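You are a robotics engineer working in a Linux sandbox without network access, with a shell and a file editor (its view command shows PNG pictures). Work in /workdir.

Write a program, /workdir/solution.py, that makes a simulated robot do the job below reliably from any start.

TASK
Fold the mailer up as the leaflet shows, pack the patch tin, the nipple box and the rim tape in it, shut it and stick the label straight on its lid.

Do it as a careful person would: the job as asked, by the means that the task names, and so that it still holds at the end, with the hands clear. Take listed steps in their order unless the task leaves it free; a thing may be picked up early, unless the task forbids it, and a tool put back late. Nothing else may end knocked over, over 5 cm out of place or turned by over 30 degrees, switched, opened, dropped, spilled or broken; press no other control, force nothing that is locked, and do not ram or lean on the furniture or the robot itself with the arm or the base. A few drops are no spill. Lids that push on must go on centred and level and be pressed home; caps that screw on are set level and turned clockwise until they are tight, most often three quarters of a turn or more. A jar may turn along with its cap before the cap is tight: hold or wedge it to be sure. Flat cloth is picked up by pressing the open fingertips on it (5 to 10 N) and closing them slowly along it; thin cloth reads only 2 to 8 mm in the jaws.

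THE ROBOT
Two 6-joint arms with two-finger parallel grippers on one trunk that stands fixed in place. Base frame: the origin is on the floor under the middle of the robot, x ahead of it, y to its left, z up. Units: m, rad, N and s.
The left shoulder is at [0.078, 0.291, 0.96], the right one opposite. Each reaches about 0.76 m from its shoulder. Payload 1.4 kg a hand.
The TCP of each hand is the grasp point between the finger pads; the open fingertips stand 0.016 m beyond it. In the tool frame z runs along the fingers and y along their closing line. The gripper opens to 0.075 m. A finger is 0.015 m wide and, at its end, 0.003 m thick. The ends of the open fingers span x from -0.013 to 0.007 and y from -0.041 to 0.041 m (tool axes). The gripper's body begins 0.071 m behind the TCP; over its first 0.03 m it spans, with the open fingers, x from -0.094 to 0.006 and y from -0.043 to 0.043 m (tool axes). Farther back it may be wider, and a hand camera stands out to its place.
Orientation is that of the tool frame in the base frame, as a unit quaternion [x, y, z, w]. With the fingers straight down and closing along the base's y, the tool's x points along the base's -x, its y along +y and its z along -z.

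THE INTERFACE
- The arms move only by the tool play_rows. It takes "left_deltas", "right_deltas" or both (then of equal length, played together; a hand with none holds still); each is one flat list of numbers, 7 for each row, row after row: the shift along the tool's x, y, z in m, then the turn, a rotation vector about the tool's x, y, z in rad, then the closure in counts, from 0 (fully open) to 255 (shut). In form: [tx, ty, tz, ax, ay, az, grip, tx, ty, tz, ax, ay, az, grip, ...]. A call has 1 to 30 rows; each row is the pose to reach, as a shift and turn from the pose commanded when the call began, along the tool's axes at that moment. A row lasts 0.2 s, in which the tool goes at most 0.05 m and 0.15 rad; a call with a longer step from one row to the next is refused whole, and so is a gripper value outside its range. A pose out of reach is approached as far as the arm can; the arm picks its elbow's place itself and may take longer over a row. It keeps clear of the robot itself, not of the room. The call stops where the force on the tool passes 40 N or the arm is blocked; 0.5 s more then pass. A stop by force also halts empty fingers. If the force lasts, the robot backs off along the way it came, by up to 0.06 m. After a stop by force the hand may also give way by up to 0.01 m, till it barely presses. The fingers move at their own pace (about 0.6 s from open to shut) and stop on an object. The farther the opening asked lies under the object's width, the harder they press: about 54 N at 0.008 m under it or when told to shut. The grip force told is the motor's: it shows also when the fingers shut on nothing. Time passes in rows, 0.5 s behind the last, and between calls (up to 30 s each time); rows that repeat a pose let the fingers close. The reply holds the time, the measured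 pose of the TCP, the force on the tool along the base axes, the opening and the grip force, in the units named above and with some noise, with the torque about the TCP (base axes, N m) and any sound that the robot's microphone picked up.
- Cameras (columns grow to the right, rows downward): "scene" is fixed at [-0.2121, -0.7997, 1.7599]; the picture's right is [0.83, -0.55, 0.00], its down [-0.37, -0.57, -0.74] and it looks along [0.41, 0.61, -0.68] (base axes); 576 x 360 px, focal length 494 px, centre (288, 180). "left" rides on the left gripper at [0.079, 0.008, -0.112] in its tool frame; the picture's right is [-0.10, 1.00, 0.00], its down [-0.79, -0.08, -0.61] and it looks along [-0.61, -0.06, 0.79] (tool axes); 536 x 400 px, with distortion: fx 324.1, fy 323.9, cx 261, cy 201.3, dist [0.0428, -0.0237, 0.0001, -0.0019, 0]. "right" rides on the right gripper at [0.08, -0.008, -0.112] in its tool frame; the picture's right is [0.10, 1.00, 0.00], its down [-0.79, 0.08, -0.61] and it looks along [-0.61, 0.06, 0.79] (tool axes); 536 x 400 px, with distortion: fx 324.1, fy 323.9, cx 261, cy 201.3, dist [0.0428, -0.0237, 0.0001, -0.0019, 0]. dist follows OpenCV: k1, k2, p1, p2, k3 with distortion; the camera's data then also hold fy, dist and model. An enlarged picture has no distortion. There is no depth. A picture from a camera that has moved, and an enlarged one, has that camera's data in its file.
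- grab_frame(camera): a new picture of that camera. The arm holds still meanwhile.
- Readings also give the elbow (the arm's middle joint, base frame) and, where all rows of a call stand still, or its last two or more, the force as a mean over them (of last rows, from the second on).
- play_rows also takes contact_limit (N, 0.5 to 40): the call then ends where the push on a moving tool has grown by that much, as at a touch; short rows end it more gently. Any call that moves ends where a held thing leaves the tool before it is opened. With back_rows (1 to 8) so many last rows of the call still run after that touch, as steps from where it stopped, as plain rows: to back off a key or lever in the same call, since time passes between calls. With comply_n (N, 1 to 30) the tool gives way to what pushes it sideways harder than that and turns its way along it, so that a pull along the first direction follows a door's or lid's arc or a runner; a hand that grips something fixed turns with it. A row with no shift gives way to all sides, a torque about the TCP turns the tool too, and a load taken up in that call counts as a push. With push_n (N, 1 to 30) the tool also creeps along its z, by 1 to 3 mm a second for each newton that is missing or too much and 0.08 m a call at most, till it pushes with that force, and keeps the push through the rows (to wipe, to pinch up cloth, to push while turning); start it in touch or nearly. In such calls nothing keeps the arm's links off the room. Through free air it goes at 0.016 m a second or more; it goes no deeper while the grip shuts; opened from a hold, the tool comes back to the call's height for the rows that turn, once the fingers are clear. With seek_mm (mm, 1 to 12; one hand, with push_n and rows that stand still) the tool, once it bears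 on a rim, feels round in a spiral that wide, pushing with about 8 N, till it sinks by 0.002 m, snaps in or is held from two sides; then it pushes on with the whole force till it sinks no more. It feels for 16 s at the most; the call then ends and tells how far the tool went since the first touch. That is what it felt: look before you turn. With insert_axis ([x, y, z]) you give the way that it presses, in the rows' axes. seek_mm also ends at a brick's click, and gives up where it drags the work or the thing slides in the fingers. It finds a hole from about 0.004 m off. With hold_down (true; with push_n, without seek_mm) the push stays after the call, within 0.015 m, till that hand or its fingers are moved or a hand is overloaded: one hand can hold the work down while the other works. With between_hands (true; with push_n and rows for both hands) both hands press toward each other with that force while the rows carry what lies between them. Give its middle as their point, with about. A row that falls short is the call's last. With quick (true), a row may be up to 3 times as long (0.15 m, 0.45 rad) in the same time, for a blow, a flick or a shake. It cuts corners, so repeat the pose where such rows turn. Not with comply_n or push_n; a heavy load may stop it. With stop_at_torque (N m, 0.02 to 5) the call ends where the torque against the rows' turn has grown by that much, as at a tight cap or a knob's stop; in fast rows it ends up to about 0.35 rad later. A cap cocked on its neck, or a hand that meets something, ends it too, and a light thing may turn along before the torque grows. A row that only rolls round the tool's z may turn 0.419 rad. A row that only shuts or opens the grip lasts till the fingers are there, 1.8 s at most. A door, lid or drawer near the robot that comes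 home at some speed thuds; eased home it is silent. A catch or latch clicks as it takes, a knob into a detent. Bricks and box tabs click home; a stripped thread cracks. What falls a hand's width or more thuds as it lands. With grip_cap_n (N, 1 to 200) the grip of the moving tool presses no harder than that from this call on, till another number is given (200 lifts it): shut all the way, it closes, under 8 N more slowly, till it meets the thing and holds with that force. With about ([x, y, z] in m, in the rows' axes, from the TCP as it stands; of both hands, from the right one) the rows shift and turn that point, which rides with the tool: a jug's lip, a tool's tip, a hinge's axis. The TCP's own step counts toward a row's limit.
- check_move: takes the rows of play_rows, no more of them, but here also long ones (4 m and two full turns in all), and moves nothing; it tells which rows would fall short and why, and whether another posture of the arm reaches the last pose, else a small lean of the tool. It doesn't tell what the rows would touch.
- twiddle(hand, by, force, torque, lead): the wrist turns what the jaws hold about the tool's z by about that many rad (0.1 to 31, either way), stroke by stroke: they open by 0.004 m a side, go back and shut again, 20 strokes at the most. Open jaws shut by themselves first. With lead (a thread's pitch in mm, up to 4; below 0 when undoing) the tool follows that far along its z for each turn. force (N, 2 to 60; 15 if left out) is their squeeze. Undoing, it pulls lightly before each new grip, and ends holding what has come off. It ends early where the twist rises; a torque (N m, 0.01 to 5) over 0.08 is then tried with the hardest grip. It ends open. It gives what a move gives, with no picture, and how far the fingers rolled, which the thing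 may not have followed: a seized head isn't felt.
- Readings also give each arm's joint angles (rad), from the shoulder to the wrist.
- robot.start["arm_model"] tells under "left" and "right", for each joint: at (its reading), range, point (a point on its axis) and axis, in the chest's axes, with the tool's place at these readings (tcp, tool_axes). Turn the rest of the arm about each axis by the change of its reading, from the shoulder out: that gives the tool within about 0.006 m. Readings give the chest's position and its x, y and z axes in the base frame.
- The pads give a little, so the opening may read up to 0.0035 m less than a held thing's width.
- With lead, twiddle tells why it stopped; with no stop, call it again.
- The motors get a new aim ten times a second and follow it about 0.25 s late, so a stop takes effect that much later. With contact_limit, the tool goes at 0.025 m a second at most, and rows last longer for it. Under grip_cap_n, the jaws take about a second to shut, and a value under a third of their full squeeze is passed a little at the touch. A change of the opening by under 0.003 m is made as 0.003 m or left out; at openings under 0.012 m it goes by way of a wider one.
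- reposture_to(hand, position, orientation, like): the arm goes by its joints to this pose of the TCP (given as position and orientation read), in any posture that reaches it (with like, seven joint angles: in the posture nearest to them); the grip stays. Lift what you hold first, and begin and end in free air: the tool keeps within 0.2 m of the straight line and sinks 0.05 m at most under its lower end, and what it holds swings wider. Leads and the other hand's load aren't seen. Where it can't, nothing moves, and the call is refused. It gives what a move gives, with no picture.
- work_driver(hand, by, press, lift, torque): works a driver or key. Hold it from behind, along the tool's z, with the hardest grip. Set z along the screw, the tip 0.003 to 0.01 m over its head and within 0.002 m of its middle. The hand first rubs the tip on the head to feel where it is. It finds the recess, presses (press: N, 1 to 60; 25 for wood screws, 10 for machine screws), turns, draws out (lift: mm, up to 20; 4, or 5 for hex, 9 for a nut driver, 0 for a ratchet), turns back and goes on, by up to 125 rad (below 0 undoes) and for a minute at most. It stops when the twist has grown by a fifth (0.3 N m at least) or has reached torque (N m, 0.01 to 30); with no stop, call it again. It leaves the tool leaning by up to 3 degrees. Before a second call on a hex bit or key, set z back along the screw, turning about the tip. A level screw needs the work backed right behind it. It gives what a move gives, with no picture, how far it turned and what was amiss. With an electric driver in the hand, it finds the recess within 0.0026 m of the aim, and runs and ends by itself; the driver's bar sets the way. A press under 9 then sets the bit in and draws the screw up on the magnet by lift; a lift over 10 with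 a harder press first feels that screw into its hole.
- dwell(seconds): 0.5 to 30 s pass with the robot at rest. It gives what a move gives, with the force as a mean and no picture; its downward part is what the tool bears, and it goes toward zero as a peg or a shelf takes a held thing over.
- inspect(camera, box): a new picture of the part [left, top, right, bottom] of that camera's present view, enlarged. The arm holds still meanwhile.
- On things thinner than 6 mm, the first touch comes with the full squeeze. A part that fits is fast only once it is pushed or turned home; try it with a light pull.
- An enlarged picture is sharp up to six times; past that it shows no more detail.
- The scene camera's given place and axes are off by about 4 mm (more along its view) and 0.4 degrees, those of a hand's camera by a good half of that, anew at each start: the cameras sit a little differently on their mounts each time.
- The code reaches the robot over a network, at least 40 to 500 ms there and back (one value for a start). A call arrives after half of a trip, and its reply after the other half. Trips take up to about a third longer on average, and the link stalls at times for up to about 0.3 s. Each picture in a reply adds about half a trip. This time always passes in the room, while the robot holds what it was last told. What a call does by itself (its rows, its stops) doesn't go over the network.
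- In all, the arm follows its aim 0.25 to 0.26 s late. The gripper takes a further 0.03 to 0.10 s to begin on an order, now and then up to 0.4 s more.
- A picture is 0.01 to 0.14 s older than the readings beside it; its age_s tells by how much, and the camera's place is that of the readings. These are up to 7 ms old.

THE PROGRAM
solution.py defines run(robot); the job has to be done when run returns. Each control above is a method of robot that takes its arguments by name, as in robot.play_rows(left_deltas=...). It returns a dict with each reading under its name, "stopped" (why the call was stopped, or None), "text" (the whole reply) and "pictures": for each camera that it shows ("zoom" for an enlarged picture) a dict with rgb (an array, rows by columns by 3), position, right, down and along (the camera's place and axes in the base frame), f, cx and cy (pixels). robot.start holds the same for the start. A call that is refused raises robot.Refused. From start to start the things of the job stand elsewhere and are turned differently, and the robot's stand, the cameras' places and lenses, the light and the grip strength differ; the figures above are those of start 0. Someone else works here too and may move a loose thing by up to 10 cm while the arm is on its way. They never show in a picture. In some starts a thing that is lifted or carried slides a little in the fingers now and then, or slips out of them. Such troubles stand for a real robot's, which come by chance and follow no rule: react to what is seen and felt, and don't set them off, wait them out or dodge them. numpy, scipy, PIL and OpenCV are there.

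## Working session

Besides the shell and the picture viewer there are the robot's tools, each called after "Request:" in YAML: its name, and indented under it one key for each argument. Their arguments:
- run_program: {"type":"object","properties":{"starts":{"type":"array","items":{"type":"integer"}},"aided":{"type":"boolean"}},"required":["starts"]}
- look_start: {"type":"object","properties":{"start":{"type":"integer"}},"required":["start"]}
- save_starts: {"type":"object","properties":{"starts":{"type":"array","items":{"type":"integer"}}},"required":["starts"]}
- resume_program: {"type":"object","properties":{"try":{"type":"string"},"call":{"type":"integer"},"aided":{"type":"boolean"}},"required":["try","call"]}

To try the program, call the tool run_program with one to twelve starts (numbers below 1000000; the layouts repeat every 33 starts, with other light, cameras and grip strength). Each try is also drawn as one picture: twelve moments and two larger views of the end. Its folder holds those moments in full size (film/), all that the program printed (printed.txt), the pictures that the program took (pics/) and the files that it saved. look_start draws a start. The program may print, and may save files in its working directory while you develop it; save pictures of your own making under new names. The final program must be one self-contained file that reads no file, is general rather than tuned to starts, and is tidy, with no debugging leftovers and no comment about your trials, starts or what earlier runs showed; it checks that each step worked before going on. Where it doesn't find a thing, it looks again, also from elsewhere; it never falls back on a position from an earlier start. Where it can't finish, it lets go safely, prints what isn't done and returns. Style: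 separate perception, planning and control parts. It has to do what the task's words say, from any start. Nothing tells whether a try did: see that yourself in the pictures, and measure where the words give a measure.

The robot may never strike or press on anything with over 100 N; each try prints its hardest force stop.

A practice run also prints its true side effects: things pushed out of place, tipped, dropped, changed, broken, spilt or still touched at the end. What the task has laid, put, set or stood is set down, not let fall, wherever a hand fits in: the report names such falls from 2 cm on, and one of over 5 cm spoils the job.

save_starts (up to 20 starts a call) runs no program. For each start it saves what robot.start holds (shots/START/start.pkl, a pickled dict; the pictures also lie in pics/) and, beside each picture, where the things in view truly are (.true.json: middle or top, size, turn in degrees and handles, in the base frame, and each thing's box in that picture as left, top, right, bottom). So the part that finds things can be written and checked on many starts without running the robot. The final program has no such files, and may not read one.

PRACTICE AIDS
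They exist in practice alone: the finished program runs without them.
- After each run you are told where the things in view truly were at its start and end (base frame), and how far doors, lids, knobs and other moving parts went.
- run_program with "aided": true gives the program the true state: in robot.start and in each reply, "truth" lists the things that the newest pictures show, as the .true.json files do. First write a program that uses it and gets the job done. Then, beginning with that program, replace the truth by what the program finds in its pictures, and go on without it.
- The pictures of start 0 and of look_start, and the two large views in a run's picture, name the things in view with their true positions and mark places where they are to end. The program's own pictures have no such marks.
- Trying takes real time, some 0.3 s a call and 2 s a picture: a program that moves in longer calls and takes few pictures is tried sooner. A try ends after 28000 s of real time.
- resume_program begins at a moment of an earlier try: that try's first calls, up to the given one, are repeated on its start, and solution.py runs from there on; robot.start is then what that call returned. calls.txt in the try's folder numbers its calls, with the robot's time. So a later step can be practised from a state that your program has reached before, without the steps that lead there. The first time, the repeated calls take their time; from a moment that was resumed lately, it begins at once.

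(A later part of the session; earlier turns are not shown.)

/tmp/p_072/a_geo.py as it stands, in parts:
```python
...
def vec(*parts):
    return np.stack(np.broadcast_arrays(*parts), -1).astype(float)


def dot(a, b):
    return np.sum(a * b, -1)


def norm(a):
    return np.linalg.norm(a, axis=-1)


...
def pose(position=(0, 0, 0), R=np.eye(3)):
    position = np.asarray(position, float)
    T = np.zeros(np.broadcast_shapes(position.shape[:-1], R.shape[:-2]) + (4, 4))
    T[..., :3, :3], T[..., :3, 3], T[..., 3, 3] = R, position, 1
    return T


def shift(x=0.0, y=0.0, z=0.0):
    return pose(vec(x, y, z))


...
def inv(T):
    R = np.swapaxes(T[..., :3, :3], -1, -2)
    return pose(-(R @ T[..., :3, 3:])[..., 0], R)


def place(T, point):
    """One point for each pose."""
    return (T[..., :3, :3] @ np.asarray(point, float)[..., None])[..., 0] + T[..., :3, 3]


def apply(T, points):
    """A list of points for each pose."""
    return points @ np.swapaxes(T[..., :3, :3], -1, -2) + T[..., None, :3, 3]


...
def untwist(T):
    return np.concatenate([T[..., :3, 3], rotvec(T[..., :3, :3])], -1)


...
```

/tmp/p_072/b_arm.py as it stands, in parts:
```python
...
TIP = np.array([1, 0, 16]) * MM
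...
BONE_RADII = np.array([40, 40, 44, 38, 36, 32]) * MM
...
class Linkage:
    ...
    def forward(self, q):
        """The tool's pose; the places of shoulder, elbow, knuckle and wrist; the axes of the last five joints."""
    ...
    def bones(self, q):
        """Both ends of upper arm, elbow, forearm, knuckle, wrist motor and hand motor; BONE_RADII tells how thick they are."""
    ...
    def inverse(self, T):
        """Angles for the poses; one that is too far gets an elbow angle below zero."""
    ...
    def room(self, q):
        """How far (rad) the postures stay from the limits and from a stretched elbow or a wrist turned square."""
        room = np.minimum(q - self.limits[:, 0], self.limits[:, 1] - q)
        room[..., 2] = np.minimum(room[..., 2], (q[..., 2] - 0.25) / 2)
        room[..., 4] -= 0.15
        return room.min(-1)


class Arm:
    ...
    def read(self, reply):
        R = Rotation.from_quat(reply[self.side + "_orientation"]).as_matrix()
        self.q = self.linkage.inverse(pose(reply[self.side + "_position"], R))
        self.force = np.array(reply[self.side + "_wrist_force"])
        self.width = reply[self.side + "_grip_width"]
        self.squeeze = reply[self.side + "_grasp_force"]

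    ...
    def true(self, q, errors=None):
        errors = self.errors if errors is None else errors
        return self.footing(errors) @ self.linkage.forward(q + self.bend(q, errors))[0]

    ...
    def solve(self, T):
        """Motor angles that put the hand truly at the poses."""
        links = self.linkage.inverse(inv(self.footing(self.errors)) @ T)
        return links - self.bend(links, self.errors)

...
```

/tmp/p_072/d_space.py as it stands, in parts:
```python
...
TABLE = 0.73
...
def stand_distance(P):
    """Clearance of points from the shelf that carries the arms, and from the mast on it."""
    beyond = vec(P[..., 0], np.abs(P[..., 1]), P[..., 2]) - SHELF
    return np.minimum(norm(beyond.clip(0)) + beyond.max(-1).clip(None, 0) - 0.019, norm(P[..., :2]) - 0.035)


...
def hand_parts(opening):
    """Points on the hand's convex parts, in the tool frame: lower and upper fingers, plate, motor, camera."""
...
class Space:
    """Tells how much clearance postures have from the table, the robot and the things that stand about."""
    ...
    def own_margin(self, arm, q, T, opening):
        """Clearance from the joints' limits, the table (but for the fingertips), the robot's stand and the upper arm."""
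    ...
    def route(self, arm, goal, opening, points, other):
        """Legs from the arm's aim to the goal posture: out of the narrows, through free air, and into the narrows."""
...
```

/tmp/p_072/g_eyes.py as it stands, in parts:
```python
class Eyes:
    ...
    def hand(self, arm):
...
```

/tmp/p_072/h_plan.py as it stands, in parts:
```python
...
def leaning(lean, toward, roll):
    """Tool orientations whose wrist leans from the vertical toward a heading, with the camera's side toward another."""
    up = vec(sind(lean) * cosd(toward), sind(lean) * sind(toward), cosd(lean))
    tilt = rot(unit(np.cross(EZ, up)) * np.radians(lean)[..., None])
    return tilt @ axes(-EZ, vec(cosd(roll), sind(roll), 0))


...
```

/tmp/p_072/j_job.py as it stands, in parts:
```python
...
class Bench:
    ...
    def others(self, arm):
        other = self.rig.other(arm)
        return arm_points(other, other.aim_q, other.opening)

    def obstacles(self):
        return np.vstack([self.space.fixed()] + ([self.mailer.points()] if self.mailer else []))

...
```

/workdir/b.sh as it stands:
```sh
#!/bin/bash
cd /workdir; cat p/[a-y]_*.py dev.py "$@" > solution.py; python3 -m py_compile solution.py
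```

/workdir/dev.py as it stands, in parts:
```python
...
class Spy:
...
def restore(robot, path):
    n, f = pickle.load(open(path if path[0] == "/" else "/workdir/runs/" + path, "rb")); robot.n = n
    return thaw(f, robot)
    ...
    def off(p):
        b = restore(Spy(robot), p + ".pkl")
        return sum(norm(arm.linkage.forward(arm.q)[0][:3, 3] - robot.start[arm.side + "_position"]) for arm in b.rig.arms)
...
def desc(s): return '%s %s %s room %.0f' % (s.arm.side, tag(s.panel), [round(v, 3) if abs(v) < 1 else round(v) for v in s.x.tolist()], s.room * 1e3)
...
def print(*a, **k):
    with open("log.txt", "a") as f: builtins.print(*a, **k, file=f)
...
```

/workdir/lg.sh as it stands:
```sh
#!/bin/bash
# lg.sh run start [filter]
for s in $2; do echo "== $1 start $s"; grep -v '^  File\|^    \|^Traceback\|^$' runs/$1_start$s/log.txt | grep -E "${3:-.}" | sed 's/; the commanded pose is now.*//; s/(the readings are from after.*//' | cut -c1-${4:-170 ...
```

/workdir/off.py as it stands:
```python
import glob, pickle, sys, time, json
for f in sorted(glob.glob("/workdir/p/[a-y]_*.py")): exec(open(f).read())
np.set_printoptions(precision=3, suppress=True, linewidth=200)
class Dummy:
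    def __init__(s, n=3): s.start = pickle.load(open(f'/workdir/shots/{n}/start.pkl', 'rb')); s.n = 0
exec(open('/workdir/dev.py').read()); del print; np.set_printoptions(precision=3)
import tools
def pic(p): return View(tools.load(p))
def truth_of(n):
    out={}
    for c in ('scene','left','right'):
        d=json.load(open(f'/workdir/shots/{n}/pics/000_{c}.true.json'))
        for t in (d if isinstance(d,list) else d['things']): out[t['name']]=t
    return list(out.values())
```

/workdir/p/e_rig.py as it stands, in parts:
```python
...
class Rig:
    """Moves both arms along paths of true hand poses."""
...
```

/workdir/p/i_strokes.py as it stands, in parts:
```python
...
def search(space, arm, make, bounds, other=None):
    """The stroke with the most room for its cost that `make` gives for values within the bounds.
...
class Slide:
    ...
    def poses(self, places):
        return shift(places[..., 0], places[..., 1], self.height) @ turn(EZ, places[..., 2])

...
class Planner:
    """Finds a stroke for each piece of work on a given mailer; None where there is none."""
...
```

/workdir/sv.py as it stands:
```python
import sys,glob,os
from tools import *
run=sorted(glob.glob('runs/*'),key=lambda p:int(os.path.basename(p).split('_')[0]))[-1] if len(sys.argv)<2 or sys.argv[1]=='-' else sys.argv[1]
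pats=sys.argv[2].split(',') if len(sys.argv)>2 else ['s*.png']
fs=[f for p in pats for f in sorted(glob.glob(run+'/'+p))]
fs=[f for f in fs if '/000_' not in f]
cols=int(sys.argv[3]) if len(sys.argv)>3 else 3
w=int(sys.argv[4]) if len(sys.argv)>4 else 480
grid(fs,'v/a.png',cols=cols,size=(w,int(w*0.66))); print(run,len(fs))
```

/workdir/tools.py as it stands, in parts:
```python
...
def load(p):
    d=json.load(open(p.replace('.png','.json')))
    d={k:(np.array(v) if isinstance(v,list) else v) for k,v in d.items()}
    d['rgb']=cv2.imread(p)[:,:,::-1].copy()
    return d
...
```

```bash
cd /workdir && export OMP_NUM_THREADS=1 OPENBLAS_NUM_THREADS=1 && cat > t_a.py <<'E'
exec(open('/workdir/off.py').read())
def parts(b, arm, q, op):
    T = arm.true(q); local = np.vstack(hand_parts(op)); hand = apply(T, local)
    starts, ends = arm.linkage.bones(q)
    joints, shoulder, upper = ends[2:], starts[:1], ends[:1] - starts[:1]
    along = (dot(hand - shoulder, upper) / dot(upper, upper)).clip(-0.2, 1)
    d = stand_distance(hand); k = d.argmin()
    return "stand %.0f at %s local %s upper %.0f joints %s q %s" % (d.min() * 1e3, (hand[k]*1e3).round(), (local[k]*1e3).round(), (norm(hand - shoulder - along[..., None] * upper) - 0.056).min() * 1e3, ((stand_distance(joints) - BONE_RADII[2:]) * 1e3).round(), q.round(2))
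for path, plan in (("072_start4/s03", Planner.front_sweep), ("072_start15/s20", partial(Planner.ear_sweep, ear=("back ear", -1))), ("072_start29/s19", partial(Planner.ear_sweep, ear=("front ear", 1)))):
    b = restore(Dummy(), path + ".pkl"); b.planner = Planner(b.space, b.rig.arms)
    s = plan(b.planner, b.mailer); print(path, desc(s), desc(s.hold))
    for st in (s, s.hold):
        print(" ", st.arm.side, parts(b, st.arm, st.arm.solve(st.poses[0]), 0))
        other = b.others(st.arm)
        legs = b.space.route(st.arm, st.arm.solve(st.poses[0]), 0.075, b.obstacles(), other)
        Q = np.vstack([st.arm.aim_q] + [np.array(l) for l in legs]); Q = np.vstack([np.linspace(a, c, 12) for a, c in zip(Q, Q[1:])])
        m = b.space.own_margin(st.arm, Q, st.arm.true(Q), 0.075); k = m.argmin(); print("   route min %.0f" % (m[k] * 1e3), parts(b, st.arm, Q[k], 0.075))
        d = [stand_distance(apply(st.arm.true(q), np.vstack(hand_parts(0.075)))).min() for q in Q]; k = np.argmin(d); print("   stand min", parts(b, st.arm, Q[k], 0.075))
E
ls runs/072_start15/*.pkl | tr '\n' ' '; python3 t_a.py
```

```text
runs/072_start15/s01.pkl runs/072_start15/s03.pkl runs/072_start15/s05.pkl runs/072_start15/s07.pkl runs/072_start15/s09.pkl runs/072_start15/s10.pkl runs/072_start15/s12.pkl runs/072_start15/s14.pkl runs/072_start15/s16.pkl runs/072_start15/s18.pkl runs/072_start15/s20.pkl runs/072_start15/s21.pkl runs/072_start15/s23.pkl runs/072_start15/s25.pkl runs/072_start15/s27.pkl runs/072_start15/s29.pkl runs/072_start15/s30.pkl runs/072_start15/s33.pkl runs/072_start15/s36.pkl runs/072_start15/s37.pkl runs/072_start15/s38.pkl 072_start4/s03 left front [0.034, -22, -16, -130, 0.0, 14, 0.0] room 17 right base [0.029, 0.12, 160, 27, -0.917] room 17
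  left stand 17 at [180. 352. 859.] local [  99.  -20. -136.] upper 64 joints [126.  75. 135.  53.] q [-0.24  0.02  2.5   0.51  0.49  0.92]
   route min 6 stand 6 at [170. 229. 839.] local [  7. -62. -62.] upper 59 joints [126.  75. 135.  53.] q [-0.24  0.02  2.5   0.51  0.49  0.92]
   stand min stand 6 at [170. 229. 839.] local [  7. -62. -62.] upper 59 joints [126.  75. 135.  53.] q [-0.24  0.02  2.5   0.51  0.49  0.92]
  right stand 244 at [396.  20. 927.] local [  99.  -20. -104.] upper 194 joints [326. 303. 365. 288.] q [ 0.44  1.11  0.8   1.36 -0.46  1.4 ]
   route min 33 stand 233 at [397. -15. 778.] local [  7. -40.  16.] upper 194 joints [326. 303. 365. 288.] q [ 0.44  1.11  0.8   1.36 -0.46  1.4 ]
   stand min stand 117 at [ 258. -121.  925.] local [ 7. 40. 16.] upper 106 joints [245. 224. 280. 198.] q [ 0.45 -0.23  2.    0.96 -0.47 -0.7 ]
072_start15/s20 left beL [0.0, -41, 13, -78, 11, -45, 43] room 7 right base [0.048, -0.03, 0.0, 11, 0.114] room 7
  left stand 193 at [357. 252. 853.] local [  99.   20. -104.] upper 122 joints [334. 309. 377. 301.] q [-0.05  1.16  0.97  1.33  0.74 -0.01]
   route min -3 stand 193 at [357. 252. 853.] local [  99.   20. -104.] upper 122 joints [334. 309. 377. 301.] q [-0.05  1.16  0.97  1.33  0.74 -0.01]
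   stand min stand 132 at [243. 186. 964.] local [  7. -40.  16.] upper 103 joints [271. 271. 318. 239.] q [-0.32 -0.24  1.79  1.34  0.37  0.94]
  right stand 19 at [175. -31. 874.] local [  99.  -20. -104.] upper 207 joints [175. 134. 178. 124.] q [0.87 0.53 1.67 0.8  0.15 0.9 ]
   route min 19 stand 19 at [175. -31. 874.] local [  99.  -20. -104.] upper 207 joints [175. 134. 178. 124.] q [0.87 0.53 1.67 0.8  0.15 0.9 ]
   stand min stand 19 at [175. -31. 874.] local [  99.  -20. -104.] upper 207 joints [175. 134. 178. 124.] q [0.87 0.53 1.67 0.8  0.15 0.9 ]
072_start29/s19 right feR [0.0, 45, 17, -9, -29, -13, -0.288] room 7 left base [-0.158, 0.005, 66, 2, 0.382] room 17
  right stand 18 at [ 182. -124.  804.] local [  7.  43. -62.] upper 136 joints [ 78.  59. 119.  47.] q [ 0.62  0.43  2.39 -0.03 -0.8  -0.53]
   route min 1 stand 1 at [ 165. -123.  811.] local [  7.  62. -62.] upper 136 joints [ 78.  59. 119.  47.] q [ 0.62  0.43  2.39 -0.03 -0.8  -0.53]
   stand min stand 1 at [ 165. -123.  811.] local [  7.  62. -62.] upper 136 joints [ 78.  59. 119.  47.] q [ 0.62  0.43  2.39 -0.03 -0.8  -0.53]
  left stand 125 at [283. 147. 890.] local [  99.   20. -104.] upper 178 joints [221. 185. 251. 173.] q [-0.13  0.41  1.92  0.84 -0.06 -1.15]
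   route min 36 stand 132 at [243. 246. 964.] local [  7. -40.  16.] upper 96 joints [309. 267. 309. 233.] q [-0.07 -0.27  1.81  1.48  0.36  1.21]
   stand min stand 100 at [232. 191. 932.] local [  99.   20. -104.] upper 122 joints [236. 193. 255. 174.] q [-0.13  0.26  1.94  0.95  0.02 -0.72]
```

```bash
cd /workdir && cat > x/body.py <<'E'

@guarded
def run(robot):
    rig = Rig(robot); sp = Space(TABLE); out = []
    rng = np.random.default_rng(int(abs(robot.start["left_position"][0]) * 1e5))
    for arm in rig.arms:
        n = 200000
        T = pose(vec(rng.uniform(0.17, 0.36, n), arm.sign * rng.uniform(-0.1, 0.5, n), rng.uniform(0.745, 0.93, n)), leaning(rng.uniform(0, 80, n), rng.uniform(0, 360, n), rng.uniform(0, 360, n)))
        q = arm.linkage.inverse(T); ok = arm.linkage.room(q) > 0.05; T, q = T[ok], q[ok]
        Ta = shift(0.07) @ T; qa = arm.linkage.inverse(Ta); ok = arm.linkage.room(qa) > 0.05; T, q, Ta = T[ok][:20000], q[ok][:20000], Ta[ok][:20000]
        m = Space(0.0).own_margin(arm, q, T, 0.04); d = stand_distance(apply(T, np.vstack(hand_parts(0.04)))).min(1)
        ok = (m > -0.002) & (d < 0.045) & (sp.own_margin(arm, q, T, 0.04) > -0.003); T, q, Ta = T[ok][:350], q[ok][:350], Ta[ok][:350]
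        home = arm.linkage.forward(arm.q)[0]
        for t, qq, ta in zip(T, q, Ta):
            op = rng.choice([0, 255])
            up = shift(z=0.1) @ ta
            rows = np.c_[untwist(inv(home) @ np.array([up, ta, t])), [op] * 3].ravel().tolist()
            try: text = robot.check_move(**{arm.side + "_deltas": rows})["text"]
            except robot.Refused as e: text = "REFUSED " + str(e)
            out.append((arm.side, t, qq, op, text))
    pickle.dump((out, robot.start["chest position"]), open("body.pkl", "wb"))
E
./b.sh x/body.py
```

```text
(no output)
```

Request:
run_program:
  starts: [4,15,29]

```text
start 4: the program ran to its end; ended at 171 s after 700 calls; force stops 0; side effects: none; picture: runs/078_start4/film.png
truly, at the start (base frame, m): mailer middle [0.334, 0.095, 0.731], turned -122.0 degrees; patch tin middle [0.413, -0.346, 0.742], turned -125.0 degrees; mailer inside top [0.337, 0.093, 0.733], turned -122.0 degrees; nipple box middle [0.356, -0.303, 0.742], turned -134.0 degrees; rim tape middle [0.3, -0.253, 0.742], turned -129.0 degrees; label middle [0.264, 0.411, 0.805], turned -86.0 degrees; spares tray middle [0.355, -0.3, 0.736], turned -129.0 degrees; mailer right lid wing middle [0.435, -0.09, 0.731], turned to 0.0 degrees (shut 90.0, open 0.0); mailer right back ear middle [0.354, -0.047, 0.731], turned to 0.0 degrees (shut 90.0, open 0.0); mailer right inner wall middle [0.226, -0.078, 0.731], turned to 0.0 degrees (shut 90.0, open 0.0); mailer right wall top middle [0.247, -0.045, 0.731], turned to 0.0 degrees (shut 90.0, open 0.0); mailer right outer wall middle [0.268, -0.011, 0.731], turned to -0.0 degrees (shut 90.0, open 0.0); mailer right front ear middle [0.198, 0.05, 0.731], turned to -0.0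 degrees (shut 90.0, open 0.0); mailer front wall middle [0.255, 0.144, 0.731], turned to 0.0 degrees (shut 90.0, open 0.0); mailer lid middle [0.491, -0.002, 0.731], turned to -0.0 degrees (shut 90.0, open 0.0); mailer back wall middle [0.413, 0.046, 0.731], turned to -0.0 degrees (shut 90.0, open 0.0)
truly, at the end (base frame, m): mailer middle [0.334, 0.095, 0.731], turned -122.0 degrees; patch tin middle [0.413, -0.346, 0.742], turned -125.0 degrees; mailer inside top [0.337, 0.093, 0.733], turned -122.0 degrees; nipple box middle [0.356, -0.303, 0.742], turned -134.0 degrees; rim tape middle [0.3, -0.253, 0.742], turned -129.0 degrees; label middle [0.264, 0.411, 0.805], turned -86.0 degrees; spares tray middle [0.355, -0.3, 0.736], turned -129.0 degrees; mailer right lid wing middle [0.435, -0.09, 0.731], turned to 0.0 degrees (shut 90.0, open 0.0); mailer right back ear middle [0.354, -0.047, 0.731], turned to 0.0 degrees (shut 90.0, open 0.0); mailer right inner wall middle [0.226, -0.078, 0.731], turned to 0.0 degrees (shut 90.0, open 0.0); mailer right wall top middle [0.247, -0.045, 0.731], turned to 0.0 degrees (shut 90.0, open 0.0); mailer right outer wall middle [0.268, -0.011, 0.731], turned to -0.0 degrees (shut 90.0, open 0.0); mailer right front ear middle [0.198, 0.05, 0.731], turned to -0.0 degrees (shut 90.0, open 0.0); mailer front wall middle [0.255, 0.144, 0.731], turned to 0.0 degrees (shut 90.0, open 0.0); mailer lid middle [0.491, -0.002, 0.731], turned to -0.0 degrees (shut 90.0, open 0.0); mailer back wall middle [0.413, 0.046, 0.731], turned to -0.0 degrees (shut 90.0, open 0.0)
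truly, parts that move: mailer right lid wing turns from 90 (shut) to 0 (open) degrees: 0 at the start, 0 to 0 on the way, 0 at the end; mailer right back ear turns from 90 (shut) to 0 (open) degrees: 0 at the start, 0 to 0 on the way, 0 at the end; mailer right inner wall turns from 90 (shut) to 0 (open) degrees: 0 at the start, 0 to 0 on the way, 0 at the end; mailer right wall top turns from 90 (shut) to 0 (open) degrees: 0 at the start, 0 to 0 on the way, 0 at the end; mailer right outer wall turns from 90 (shut) to 0 (open) degrees: -0 at the start, -0 to -0 on the way, -0 at the end; mailer right front ear turns from 90 (shut) to 0 (open) degrees: -0 at the start, -0 to -0 on the way, -0 at the end; mailer front wall turns from 90 (shut) to 0 (open) degrees: 0 at the start, 0 to 0 on the way, 0 at the end; mailer lid turns from 90 (shut) to 0 (open) degrees: -0 at the start, -0 to -0 on the way, -0 at the end
real 196 s, cpu 5 s

start 15: the program ran to its end; ended at 153 s after 700 calls; force stops 0; side effects: none; picture: runs/078_start15/film.png
truly, at the start (base frame, m): mailer middle [0.409, -0.049, 0.731], turned -115.0 degrees; patch tin middle [0.408, -0.476, 0.742], turned -153.0 degrees; mailer inside top [0.413, -0.051, 0.733], turned -115.0 degrees; nipple box middle [0.379, -0.41, 0.742], turned -162.0 degrees; rim tape middle [0.354, -0.34, 0.742], turned -157.0 degrees; label middle [0.332, 0.328, 0.805], turned -93.0 degrees; blue nipple driver middle [0.412, 0.49, 0.796], turned -90.0 degrees; label feeder middle [0.369, 0.326, 0.767], turned -93.0 degrees; driver holder middle [0.41, 0.49, 0.753], turned -90.0 degrees; mailer right inner wall middle [0.323, -0.234, 0.731], turned to 0.0 degrees (shut 90.0, open 0.0); spares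 tray middle [0.38, -0.407, 0.736], turned -157.0 degrees; mailer right wall top middle [0.339, -0.199, 0.731], turned to 0.0 degrees (shut 90.0, open 0.0); plug rack middle [0.285, 0.53, 0.741], turned -90.0 degrees; mailer right outer wall middle [0.356, -0.163, 0.731], turned to -0.0 degrees (shut 90.0, open 0.0); mailer right back ear middle [0.446, -0.188, 0.731], turned to 0.0 degrees (shut 90.0, open 0.0); mailer right front ear middle [0.28, -0.11, 0.731], turned to -0.0 degrees (shut 90.0, open 0.0)
truly, at the end (base frame, m): mailer middle [0.409, -0.049, 0.731], turned -115.0 degrees; patch tin middle [0.408, -0.476, 0.742], turned -153.0 degrees; mailer inside top [0.413, -0.051, 0.733], turned -115.0 degrees; nipple box middle [0.379, -0.41, 0.742], turned -162.0 degrees; rim tape middle [0.354, -0.34, 0.742], turned -157.0 degrees; label middle [0.332, 0.328, 0.805], turned -93.0 degrees; blue nipple driver middle [0.412, 0.49, 0.796], turned -90.0 degrees; label feeder middle [0.369, 0.326, 0.767], turned -93.0 degrees; driver holder middle [0.41, 0.49, 0.753], turned -90.0 degrees; mailer right inner wall middle [0.323, -0.234, 0.731], turned to 0.0 degrees (shut 90.0, open 0.0); spares tray middle [0.38, -0.407, 0.736], turned -157.0 degrees; mailer right wall top middle [0.339, -0.199, 0.731], turned to 0.0 degrees (shut 90.0, open 0.0); plug rack middle [0.285, 0.53, 0.741], turned -90.0 degrees; mailer right outer wall middle [0.356, -0.163, 0.731], turned to -0.0 degrees (shut 90.0, open 0.0); mailer right back ear middle [0.446, -0.188, 0.731], turned to 0.0 degrees (shut 90.0, open 0.0); mailer right front ear middle [0.28, -0.11, 0.731], turned to -0.0 degrees (shut 90.0, open 0.0)
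truly, parts that move: mailer right inner wall turns from 90 (shut) to 0 (open) degrees: 0 at the start, 0 to 0 on the way, 0 at the end; mailer right wall top turns from 90 (shut) to 0 (open) degrees: 0 at the start, 0 to 0 on the way, 0 at the end; mailer right outer wall turns from 90 (shut) to 0 (open) degrees: -0 at the start, -0 to -0 on the way, -0 at the end; mailer right back ear turns from 90 (shut) to 0 (open) degrees: 0 at the start, 0 to 0 on the way, 0 at the end; mailer right front ear turns from 90 (shut) to 0 (open) degrees: -0 at the start, -0 to -0 on the way, -0 at the end
real 181 s, cpu 6 s

start 29: the program ran to its end; ended at 312 s after 700 calls; force stops 0; side effects: none; picture: runs/078_start29/film.png
truly, at the start (base frame, m): mailer middle [0.43, 0.064, 0.731], turned -50.0 degrees; patch tin middle [0.547, -0.259, 0.742], turned -87.0 degrees; mailer inside top [0.433, 0.066, 0.733], turned -50.0 degrees; nipple box middle [0.475, -0.26, 0.742], turned -96.0 degrees; rim tape middle [0.401, -0.255, 0.742], turned -91.0 degrees; label middle [0.359, 0.428, 0.805], turned -75.0 degrees; label feeder middle [0.394, 0.438, 0.767], turned -75.0 degrees; blue nipple driver middle [0.412, 0.59, 0.796], turned -90.0 degrees; rim plug middle [0.267, 0.576, 0.752], turned -90.0 degrees; rim plug middle [0.303, 0.576, 0.752], turned -90.0 degrees; rim plug middle [0.267, 0.612, 0.752], turned -90.0 degrees; rim plug middle [0.303, 0.612, 0.752], turned -90.0 degrees; rim plug middle [0.267, 0.648, 0.752], turned -90.0 degrees; rim plug middle [0.303, 0.648, 0.752], turned -90.0 degrees; plug rack middle [0.285, 0.63, 0.741], turned -90.0 degrees; driver holder middle [0.41, 0.59, 0.753], turned -90.0 degrees
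truly, at the end (base frame, m): mailer middle [0.43, 0.064, 0.731], turned -50.0 degrees; patch tin middle [0.547, -0.259, 0.742], turned -87.0 degrees; mailer inside top [0.433, 0.066, 0.733], turned -50.0 degrees; nipple box middle [0.475, -0.26, 0.742], turned -96.0 degrees; rim tape middle [0.401, -0.255, 0.742], turned -91.0 degrees; label middle [0.359, 0.428, 0.805], turned -75.0 degrees; label feeder middle [0.394, 0.438, 0.767], turned -75.0 degrees; blue nipple driver middle [0.412, 0.59, 0.796], turned -90.0 degrees; rim plug middle [0.267, 0.576, 0.752], turned -90.0 degrees; rim plug middle [0.303, 0.576, 0.752], turned -90.0 degrees; rim plug middle [0.267, 0.612, 0.752], turned -90.0 degrees; rim plug middle [0.303, 0.612, 0.752], turned -90.0 degrees; rim plug middle [0.267, 0.648, 0.752], turned -90.0 degrees; rim plug middle [0.303, 0.648, 0.752], turned -90.0 degrees; plug rack middle [0.285, 0.63, 0.741], turned -90.0 degrees; driver holder middle [0.41, 0.59, 0.753], turned -90.0 degrees
real 270 s, cpu 6 s
```

```bash
cd /workdir && export OMP_NUM_THREADS=1 OPENBLAS_NUM_THREADS=1 && cat > t_b.py <<'E'
exec(open('/workdir/off.py').read())
import collections, re
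D=[]
for s in (4,15,29):
    out,chest=pickle.load(open(f'runs/078_start{s}/body.pkl','rb')); print(chest); D+=[(s,)+o for o in out]
print(collections.Counter(re.sub(r'[\d.]+','N',[l for l in d[5].split('\n')][0])[:200] for d in D).most_common(8))
print([d[5] for d in D if 'body' in d[5]][0][:600])
y=np.array([bool(re.search(r"row 3[^;]*body",d[5])) for d in D]); T=np.array([d[2] for d in D]); op=np.array([0.075*(d[4]==0) for d in D])
print(y.mean())
for o in (0,0.075):
    d=stand_distance(apply(T,np.vstack(hand_parts(o)))).min(1)
    for a in np.arange(-0.005,0.05,0.005):
        k=(d>a)&(d<=a+0.005)&(op==o); print(o,'%.0f'%(a*1e3),k.sum(),y[k].sum())
pickle.dump((T,y,op,np.array([d[3] for d in D]),np.array([d[1]=='left' for d in D]),np.array([d[0] for d in D])),open('/tmp/body.pkl','wb'))
E
python3 t_b.py
```

```text
[0.0, 0.0, 0.96]
[-0.0001, -0.0001, 0.9599]
[0.0001, -0.0001, 0.9601]
[('every row is in reach', 1490), ('left hand would fall short: row N (row N: joint N at its end (N is at the shoulder); short by N m and N rad; another posture of the arm reaches the last pose)', 71), ('left hand would fall short: row N, N (row N: joint N at its end (N is at the shoulder); short by N m and N rad; another posture of the arm reaches the last pose)', 68), ('right hand would fall short: row N (row N: joint N at its end (N is at the shoulder); short by N m and N rad; another posture of the arm reaches the last pose)', 65), ('right hand would fall short: row N, N (row N: joint N at its end (N is at the shoulder); short by N m and N rad; another posture of the arm reaches the last pose)', 56), ("right hand would fall short: row N (row N: the arm would meet the robot's body; short by N m and N rad; no clear posture reaches the last pose from here; it does with the tool turned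 by [-N, N, N] rad", 35), ("left hand would fall short: row N (row N: the arm would meet the robot's body; short by N m and N rad; no clear posture reaches the last pose from here)", 25), ("left hand would fall short: row N (row N: the arm would meet the robot's body; short by N m and N rad; no clear posture reaches the last pose from here; it does with the tool turned by [-N, N, N] rad ", 21)]
left hand would fall short: row 3 (row 3: the arm would meet the robot's body; short by 0.013 m and 0.0 rad; no clear posture reaches the last pose from here)
0.09571428571428571
0 -5 12 2
0 0 54 12
0 5 81 24
0 10 90 19
0 15 102 22
0 20 98 4
0 25 112 5
0 30 111 3
0 35 117 0
0 40 127 0
0 45 62 0
0.075 -5 71 26
0.075 0 108 10
0.075 5 106 1
0.075 10 103 0
0.075 15 126 1
0.075 20 111 0
0.075 25 117 0
0.075 30 91 0
0.075 35 66 0
0.075 40 66 0
0.075 45 4 0
```

```bash
cd /workdir && export OMP_NUM_THREADS=1 OPENBLAS_NUM_THREADS=1 && cat > t_b.py <<'E'
exec(open('/workdir/off.py').read())
T,y,op,q,left,st=pickle.load(open('/tmp/body.pkl','rb'))
parts=hand_parts(0.075); names=['f','f','F','F','plate','motor','cam']
ds=np.array([stand_distance(apply(T,p)).min(1) for p in parts]).T
d=ds.min(1)
for o in (0,0.075):
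  print(o,[(int(a*1e3),int(k.sum()),int(y[k].sum())) for a in np.arange(-0.015,0.04,0.005) for k in [(d>a)&(d<=a+0.005)&(op==o)]])
for i in np.flatnonzero(y&(d>0.008)):
    P=apply(T[i],np.vstack(parts)); k=stand_distance(P).argmin()
    print(st[i],left[i],op[i],'%.0f'%(d[i]*1e3),names[ds[i].argmin()],(P[k]*1e3).round(),(np.vstack(parts)[k]*1e3).round(),(ds[i,4:]*1e3).round())
E
python3 t_b.py | head -50
```

```text
0 [(-15, 36, 28), (-9, 32, 23), (-4, 64, 28), (0, 95, 4), (5, 95, 0), (10, 101, 0), (15, 124, 0), (20, 131, 0), (25, 117, 0), (30, 91, 0), (35, 67, 0)]
0.075 [(-15, 28, 19), (-9, 65, 44), (-4, 71, 26), (0, 108, 10), (5, 106, 1), (10, 103, 0), (15, 126, 1), (20, 111, 0), (25, 117, 0), (30, 91, 0), (35, 66, 0)]
4 False 0.075 17 F [  81. -103.  886.] [-93. -60. -54.] [ 23.  76. 102.]
```

```bash
cd /workdir && ./lg.sh 072 6 . 200 | head -50; ls runs/072_start6/*.png | tr '\n' ' '; sed -n 72,100p runs/072_start6/calls.txt | cut -c1-100 | tr '\n' ';'
```

```text
== 072 start 6
misfit 1.08
scout rim tape [(array([ 412.4, -334.1]), 0.6), (array([ 413.2, -340. ]), 1.74), (array([ 412. , -341.7]), 1.52), (array([ 413.8, -344. ]), 1.53)]
scout nipple box [(array([ 380. , -399.9]), 0.55), (array([ 378.4, -405.1]), 1.52)]
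scout patch tin [(array([ 353.8, -473.9]), 1.58)]
scout label [(array([446.8, 321.5]), 0.51), (array([444.7, 324.6]), 1.75)]
driver [464. 490. 730.] 0.84306353
[57] t=104 s1: at 433.5,-3.0,33.5  0.91 
== raise_front
pinch left front [0.061, 4, 0.352] room 16  
  [67] wait: true front=55 at 436.1,-1.6,33.0 
[74] t=134 s3: at 434.1,-2.7,33.5 front=25 0.89 
sweep right front [-0.043, 25, -35, -59, 0.0, -0.298, 0.0] room 18 | left base [0.039, 0.117, 101, -21, -0.028] room 17 
  [81] stopped: stopped in row 5 (right hand): the force on the tool passed its limit at 40 N 
TROUBLE stopped in row 5 (right hand): the force on the tool passed its limit at 40 N 
[89] t=160 s4: at 434.4,-3.0,33.5 front=25 iR=-3 0.88 
sweep right front [-0.043, 25, -35, -59, 0.0, -0.298, 0.0] room 19 | left base [0.039, 0.117, 101, -21, -0.028] room 17 
  [97] stopped: stopped in row 6 (right hand): the force on the tool passed its limit at 40 N 
TROUBLE stopped in row 6 (right hand): the force on the tool passed its limit at 40 N 
[105] t=187 s5: at 434.4,-3.0,33.5 front=25 iR=-4 0.87 
sweep right front [-0.043, 25, -35, -59, 0.0, -0.298, 0.0] room 18 | left base [0.039, 0.117, 101, -21, -0.028] room 17 
  [116] wait: true front=44 at 512.2,57.7,41.5 
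[130] t=229 s7: at 508.1,56.9,42.0 front=36 iR=-5 0.81 
sweep right front [0.046, -25, -35, -180, 0.0, 0.109, 0.0] room 22 | left base [-0.051, 0.1, 77, -8, -0.788] room 21 
  [141] wait: true front=138 feR=-5 feL=-5 at 521.9,66.2,42.2 
[150] t=268 s9: at 517.7,64.3,42.9 front=80 tR=4 iR=-5 0.79 
== raise_back
lead left front [0.745, 12, 0.01] room 42  at 330.0,10.0,0.0 
[173] t=305 s10: at 390.0,34.4,3.5 front=63 tR=5 iR=-6 0.89 
lead left front [0.745, 12, 0.01] room 42  at 330.0,30.0,4.0 
[192] t=339 s11: at 334.8,37.5,4.5 front=80 tR=5 iR=-5 0.88 
pinch right beR [0.001, 20, 1] room 16  
  [204] wait: true front=81 beR=45 at 337.3,39.9,4.0 
[211] t=370 s13: at 335.6,36.3,4.8 front=79 beR=22 tR=6 iR=-4 0.88 
lead right beR [0.332, -13, 0.863] room 8  
  [222] wait: true front=80 back=76 beR=52 at 344.3,50.1,1.6 
[230] t=399 s15: at 339.8,48.2,3.3 front=78 back=37 beR=28 tR=3 iR=-5 tL=3 0.83 
lead left front [0.245, 22, 0.026] room 22  at 315.0,10.0,-4.0 
[254] t=466 s16: at 326.5,30.8,-10.6 front=94 feR=-3 beR=26 oR=4 tR=6 feL=22 beL=-8 wL=-7 oL=5 tL=6 0.53 WRONG feL=-1 tR=0 front=76 tL=-0
TROUBLE there is no place on the table where the hands reach the work
[259] t=503 s17: at 325.9,33.0,-10.6 front=98 feR=-4 beR=25 oR=6 tR=6 feL=23 tL=10 iL=4 0.49 WRONG feL=-1 tL=-0 front=76
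TROUBLE there is no place on the table where the hands reach the work
[262] t=503 s18: at 325.9,33.3,-10.6 front=98 feR=-4 beR=25 oR=7 tR=5 iR=-3 feL=24 tL=12 iL=6 0.50 WRONG feL=-1 iL=-0 tL=-0 oR=1 front=76
TROUBLE there is no place on the table where the hands reach the work
[265] t=503 s19: at 325.7,33.2,-10.6 front=98 feR=-4 beR=25 oR=8 tR=5 iR=-4 feL=25 tL=12 iL=6 0.48 WRONG feL=-1 iL=-0 tL=-0 oR=1 front=76
TROUBLE there is no place on the table where the hands reach the work
[268] t=503 s20: at 325.8,33.3,-10.7 front=98 feR=-4 beR=25 oR=8 tR=4 iR=-4 feL=25 tL=12 iL=7 0.49 WRONG feL=-1 iL=-0 tL=-0 oR=1 front=76
obot)
<run_path>.Trouble: the back wall does not stay up (there is no place on the table where the hands reach the work)
runs/072_start6/film.png runs/072_start6/s01_look.png runs/072_start6/s02_wait.png runs/072_start6/s03_look.png runs/072_start6/s04_look.png runs/072_start6/s05_look.png runs/072_start6/s06_wait.png runs/072_start6/s07_look.png runs/072_start6/s08_wait.png runs/072_start6/s09_look.png runs/072_start6/s10_look.png runs/072_start6/s11_look.png runs/072_start6/s12_wait.png runs/072_start6/s13_look.png runs/072_start6/s14_wait.png runs/072_start6/s15_look.png runs/072_start6/s16_look.png runs/072_start6/s17_look.png runs/072_start6/s18_look.png runs/072_start6/s19_look.png runs/072_start6/s20_look.png 72 133.7 s inspect;73 133.8 s grab_frame;74 134.0 s grab_frame;75 140.8 s play_rows;76 140.9 s inspect;77 141.1 s grab_frame;78 141.2 s grab_frame;79 144.3 s play_rows;80 147.4 s play_rows;81 149.0 s play_rows;82 151.8 s play_rows;83 154.2 s play_rows;84 156.7 s play_rows;85 158.7 s play_rows;86 159.8 s play_rows;87 159.9 s inspect;88 160.1 s grab_frame;89 160.2 s grab_frame;90 166.1 s play_rows;91 166.2 s inspect;92 166.4 s grab_frame;93 166.5 s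 grab_frame;94 169.7 s play_rows;95 172.9 s play_rows;96 173.9 s play_rows;97 175.5 s play_rows;98 178.3 s play_rows;99 180.9 s play_rows;100 183.6 s play_rows;
```

```bash
cd /workdir && export OMP_NUM_THREADS=1 OPENBLAS_NUM_THREADS=1 && cat >> t_a.py <<'E'
E
sed -i 's/^for path, plan in .*/for path, plan in (("072_start6\/s03", Planner.front_sweep),):/' t_a.py && cat >> t_a.py <<'E'
arm = s.arm
for stage, T in list(zip(s.stages, s.poses))[:4]:
    q = arm.solve(T); n = arm.linkage.forward(q + 1e-6 * np.eye(7, 6))[0]; J = np.c_[(n[:6, :3, 3] - n[6, :3, 3]), untwist(inv(n[6]) @ n[:6])[:, 3:]].T / 1e-6
    print(stage, q, place(T, TIP), np.abs(np.linalg.inv(J.T))[:3].T @ np.ones(3), [round(float(apply(T, p)[:, 2].min() - 0.73) * 1e3) for p in hand_parts(0.075)], (arm.linkage.bones(q)[1][:, 2] - 0.73 - BONE_RADII))
print(arm.errors)
E
python3 t_a.py; cat runs/072_start6/printed.txt | head
```

```text
072_start6/s03 right front [-0.043, 25, -35, -59, 0.0, -0.298, 0.0] room 18 left base [0.039, 0.117, 101, -21, -0.028] room 17
  right stand 76 at [ 240. -277.  799.] local [  99.   20. -136.] upper 144 joints [114. 113. 181. 119.] q [ 0.35  0.35  2.35 -0.11 -0.57 -0.57]
   route min 42 stand 50 at [ 214. -287.  809.] local [  99.   20. -136.] upper 116 joints [106.  94. 163.  96.] q [ 0.34  0.22  2.46 -0.09 -0.57 -0.57]
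   stand min stand 50 at [ 214. -287.  809.] local [  99.   20. -136.] upper 116 joints [106.  94. 163.  96.] q [ 0.34  0.22  2.46 -0.09 -0.57 -0.57]
  left stand 274 at [437. 121. 881.] local [  99.  -20. -136.] upper 194 joints [341. 346. 409. 356.] q [-0.51  1.13  0.6   1.    0.09  0.33]
   route min 21 stand 274 at [437. 121. 881.] local [  99.  -20. -136.] upper 194 joints [341. 346. 409. 356.] q [-0.51  1.13  0.6   1.    0.09  0.33]
   stand min stand 103 at [177. 282. 967.] local [  99.  -20. -104.] upper 36 joints [238. 216. 277. 195.] q [-0.37 -0.47  2.16  0.84  0.27  0.48]
in [ 0.345  0.346  2.353 -0.105 -0.574 -0.57 ] [ 0.328 -0.124  0.752] [ 4.998  7.808  5.422 10.049  2.604  5.079] [21, 16, 62, 57, 72, 125, 43] [0.438 0.451 0.206 0.149 0.188 0.119]
under [ 0.361  0.499  2.285 -0.199 -0.566 -0.555] [ 0.344 -0.114  0.728] [4.708 7.041 5.281 9.468 2.487 4.736] [-4, -8, 38, 32, 48, 100, 18] [0.422 0.429 0.181 0.125 0.164 0.095]
there [ 0.366  0.488  2.255 -0.161 -0.563 -0.55 ] [ 0.35  -0.11   0.733] [4.599 7.021 5.268 9.172 2.44  4.61 ] [2, -3, 43, 37, 53, 106, 24] [0.423 0.433 0.187 0.13  0.169 0.1  ]
there [ 0.371  0.449  2.223 -0.093 -0.561 -0.545] [ 0.356 -0.106  0.746] [4.492 7.075 5.543 8.862 2.394 4.487] [14, 9, 55, 50, 65, 118, 36] [0.428 0.441 0.199 0.142 0.181 0.112]
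[ 0.019 -0.015  0.     0.003  0.034 -0.028 -0.001 -0.001  0.003  0.005  0.003  0.002  0.001 -0.002 -0.005 -0.003 -0.01 ]
raise_front FAILED Trouble('the back wall does not stay up (there is no place on the table where the hands reach the work)')
real 752 s, cpu 271 s
```

```bash
cd /workdir && python3 sv.py runs/072_start6 's1[56]_look.png' 2 700; cat p/c_model.py | sed -n 1,186p
```

```text
runs/072_start6 2

# ---------------------------------------------------------------- model of the mailer
# Its frame: x to its right, y to its back, z up, from the middle of the base panel.
# A panel's frame: x from its crease outward, y out of its inner face, z along the crease.

CARD = 3 * MM
SIDES = (1, -1)


class Panel:
    def __init__(self, parent, crease, outward, outline):
        self.parent = parent
        out = vec(*outward, 0)
        self.flat = pose(vec(*crease, 0) * MM, np.stack([out, EZ, np.cross(out, EZ)], 1))
        shape = apply(inv(self.flat), vec(*np.array(outline).T, 0) * MM)[:, [0, 2]]
        self.shape = shape if cv2.contourArea(shape.astype(np.float32) * 1000, True) > 0 else shape[::-1]
        self.length, self.low, self.high = shape[:, 0].max(), shape[:, 1].min(), shape[:, 1].max()
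        face = grid(np.arange(shape[:, 0].min() + 0.008, self.length, 0.012), np.arange(self.low + 0.008, self.high, 0.012)).T
        self.points = self.lift(np.vstack([rim_points(self.shape, 0.008)[0], face[inside(self.shape, face)]]))

    @staticmethod
    def lift(points, height=0.0):
        return vec(points[..., 0], height, points[..., 1])


def cut_blank():
    """The die line in mm. Panels at the sides are named with their side: 1 right, -1 left."""
    def whole(half):
        return half + [(-x, y) for x, y in half[::-1] if x]

    panels = {
        "base": Panel(None, (0, 0), (1, 0), whole([(88.2, -56.5), (88.2, 56.5)])),
        "front": Panel("base", (0, -56.5), (0, -1),
                       whole([(84.8, -56.5), (84.8, -129.2), (11, -129.2), (9.3, -123.4), (5.3, -119.5), (0, -118.2)])),
        "back": Panel("base", (0, 56.5), (0, 1), whole([(84.8, 56.5), (84.8, 129.2)])),
        "lid": Panel("back", (0, 129.2), (0, 1), whole([(76.6, 129.2), (76.6, 237.5)])),
        "flap": Panel("lid", (0, 237.5), (0, 1),
                      whole([(71.9, 237.5), (71.9, 283), (70.5, 291), (65.4, 299), (58, 303.8), (50, 305.3)]))}
    ear = [(84.8, 60), (132, 60), (136, 64), (136, 111), (111, 125.2), (84.8, 127)]
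    wing = [(76.6, 131.8), (87, 133.3), (94.2, 135.8), (107.5, 143), (117.5, 151.6), (129.2, 164.2), (139.5, 178.3),
            (139.5, 209.5), (76.6, 231.5)]
    strips = {"outer": [(88.2, 56.4), (93, 57.7), (161.3, 57.7)], "top": [(161.3, 53.5), (168, 53.3)],
              "inner": [(168, 53.3), (237, 50.5), (237, 41), (239.5, 38.5), (239.5, 21), (237, 18.5)]}
    for side in SIDES:
        for wall, end in (("front", -1), ("back", 1)):
            panels[wall + " ear", side] = Panel(wall, (84.8 * side, 88 * end), (side, 0), np.array(ear) * [side, end])
        panels["wing", side] = Panel("lid", (76.6 * side, 194), (side, 0), np.array(wing) * [side, 1])
        parent = "base"
        for name, half in strips.items():
            outline = np.array(half + [(x, -y) for x, y in half[::-1]]) * [side, 1]
            panels[name, side] = Panel(parent, (half[0][0] * side, 0), (side, 0), outline)
            parent = name, side
    return panels


PANELS = cut_blank()
CREASES = list(PANELS)[1:]
SLOT = np.array([(78.6, 18.5), (78.6, 41), (83.4, 41), (83.4, 18.5)]) * MM
LINKS = {name: inv(PANELS[PANELS[name].parent].flat) @ PANELS[name].flat for name in CREASES}


class Mailer:
    """The mailer's pose and fold angles."""

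    def __init__(self, T, angles=None):
        self.T = T
        self.angles = angles or dict.fromkeys(CREASES, 0.0)

    def __getitem__(self, name):
        return self.angles[name]

    def bent(self, changes, T=None):
        return Mailer(self.T if T is None else T, {**self.angles, **changes})

    def frames(self):
        frames = {"base": self.T @ PANELS["base"].flat}
        for name in CREASES:
            frames[name] = frames[PANELS[name].parent] @ LINKS[name] @ turn(EZ, self.angles[name])
        return frames

    def frame(self, name):
        if name == "base":
            return self.T @ PANELS["base"].flat
        return self.crease(name) @ turn(EZ, self.angles[name])

    def crease(self, name):
        """The panel's frame as if it were not folded."""
        return self.frame(PANELS[name].parent) @ LINKS[name]

    def points(self):
        return self.parted([])[1]

    def parted(self, names):
        """Points on these panels, and points on all others."""
        points = {name: apply(frame, PANELS[name].points) for name, frame in self.frames().items()}
        return [np.vstack([np.zeros((0, 3))] + [P for name, P in points.items() if (name in names) == which]) for which in (True, False)]

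    def raised(self):
        """The corners of each panel but the base."""
        return [apply(frame, Panel.lift(PANELS[name].shape)) for name, frame in self.frames().items() if name != "base"]


def finished(side):
    """The angles of a side whose tabs are in their slots."""
    return {("front ear", side): 90, ("back ear", side): 90, ("outer", side): 90, ("top", side): 80, ("inner", side): 100}


SHUT = {"lid": 90, "flap": 90, ("wing", 1): 90, ("wing", -1): 90}
SQUARE = np.array([(1, 1), (-1, 1), (-1, -1), (1, -1)]) / 2
PACKING_ROOM = np.array([(72, 58), (-72, 58), (-72, -49), (72, -49)]) * MM


def sprung(angle):
    """The angle to which a crease springs back from its deepest fold."""
    return max(0.0, 0.65 * angle - 9)


def kind(name):
    return name if isinstance(name, str) else name[0]


# ---------------------------------------------------------------- model of the spares

class Spare:
    """A thing to pack. Its frame T stands under its middle, with x along its length.
    Its slot is a place in the mailer, where the jaws hold it along the mailer's x, turned by `spin` from its own x."""

    def __init__(self, name, size, slot, spin, nudge=0):
        self.name, self.size, self.slot, self.spin, self.nudge = name, np.array(size) * MM, shift(*np.array(slot) * MM, CARD / 2), spin, nudge * MM
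        self.round = size[0] == size[1]
        angle = np.arange(0, 360, 15)
        self.outline = (vec(cosd(angle), sind(angle)) if self.round else np.array([(1, 1), (-1, 1), (-1, -1), (1, -1)])) * self.size[:2] / 2
        self.T = None

    @property
    def top(self):
        return self.T @ shift(z=self.size[2])

    def lies(self, top):
        self.T = top @ shift(z=-self.size[2])

    def points(self):
        rim = rim_points(self.outline, 0.008)[0]
        return apply(self.T, np.vstack([vec(*(share * rim).T, z) for share, z in ((1, 0.004), (1, self.size[2]), (0.5, self.size[2]))]))


def spares():
    things = [Spare("rim tape", (52, 52, 16), (27, 26), 0, -5), Spare("nipple box", (58, 40, 17), (24, -23), 0, -5),
              Spare("patch tin", (70, 42, 16), (-41, 4), 90)]
    return {spare.name: spare for spare in things}


def tray_points(row):
    """Points on the rim of the tray, from where the spares lie on it."""
    along = np.linalg.svd(row - row.mean(0))[2][0]
    return apply(pose(row.mean(0), axes(EZ, along)), vec(*rim_points(SQUARE * (0.24, 0.12), 0.01)[0].T, 0.008))


# ---------------------------------------------------------------- model of the label and its feeder
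# The label's frame: x to its right, y to the top of its text, z out of its face. It bends between thirds of its sides.

LABEL = np.array([100, 92]) * MM
THIRD = LABEL / 3


def bent_corner(side, roll, tilt):
    """The frame of a front corner of the label when its side is raised by `roll` and its front by `tilt`."""
    return shift(side * THIRD[0] / 2) @ turn(EY, -side * roll) @ shift(0, -THIRD[1] / 2) @ turn(EX, -tilt)


def feeder_points(label):
    """Points on the feeder and its lip, from the pose of the label on it."""
    lip = grid(np.linspace(-0.052, 0.052, 27), (-0.0305, -0.026), (-0.002, 0)).T
    return np.vstack([block_points(label @ shift(0, 0.0365, -0.075), (0.12, 0.118, 0.075), 0.01), apply(label, lip)])


def driver_points(foot):
    """Points on the driver in its holder, and on the rim of the wheel that stands beyond it."""
    angle = np.arange(0, 360, 10)
    rim = foot + vec(0, np.sign(foot[1]) * 0.255 + 0.19 * cosd(angle), 0.2 + 0.19 * sind(angle))
    return np.vstack([block_points(pose(foot), (0.03, 0.03, 0.122)), block_points(pose(foot), (0.075, 0.075, 0.015), 0.025), rim - 0.02 * EX, rim + 0.02 * EX])


def label_place(mailer):
    """Where the label belongs on the shut lid."""
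    return mailer.T @ shift(0.012, 0, PANELS["back"].length + CARD / 2)
```

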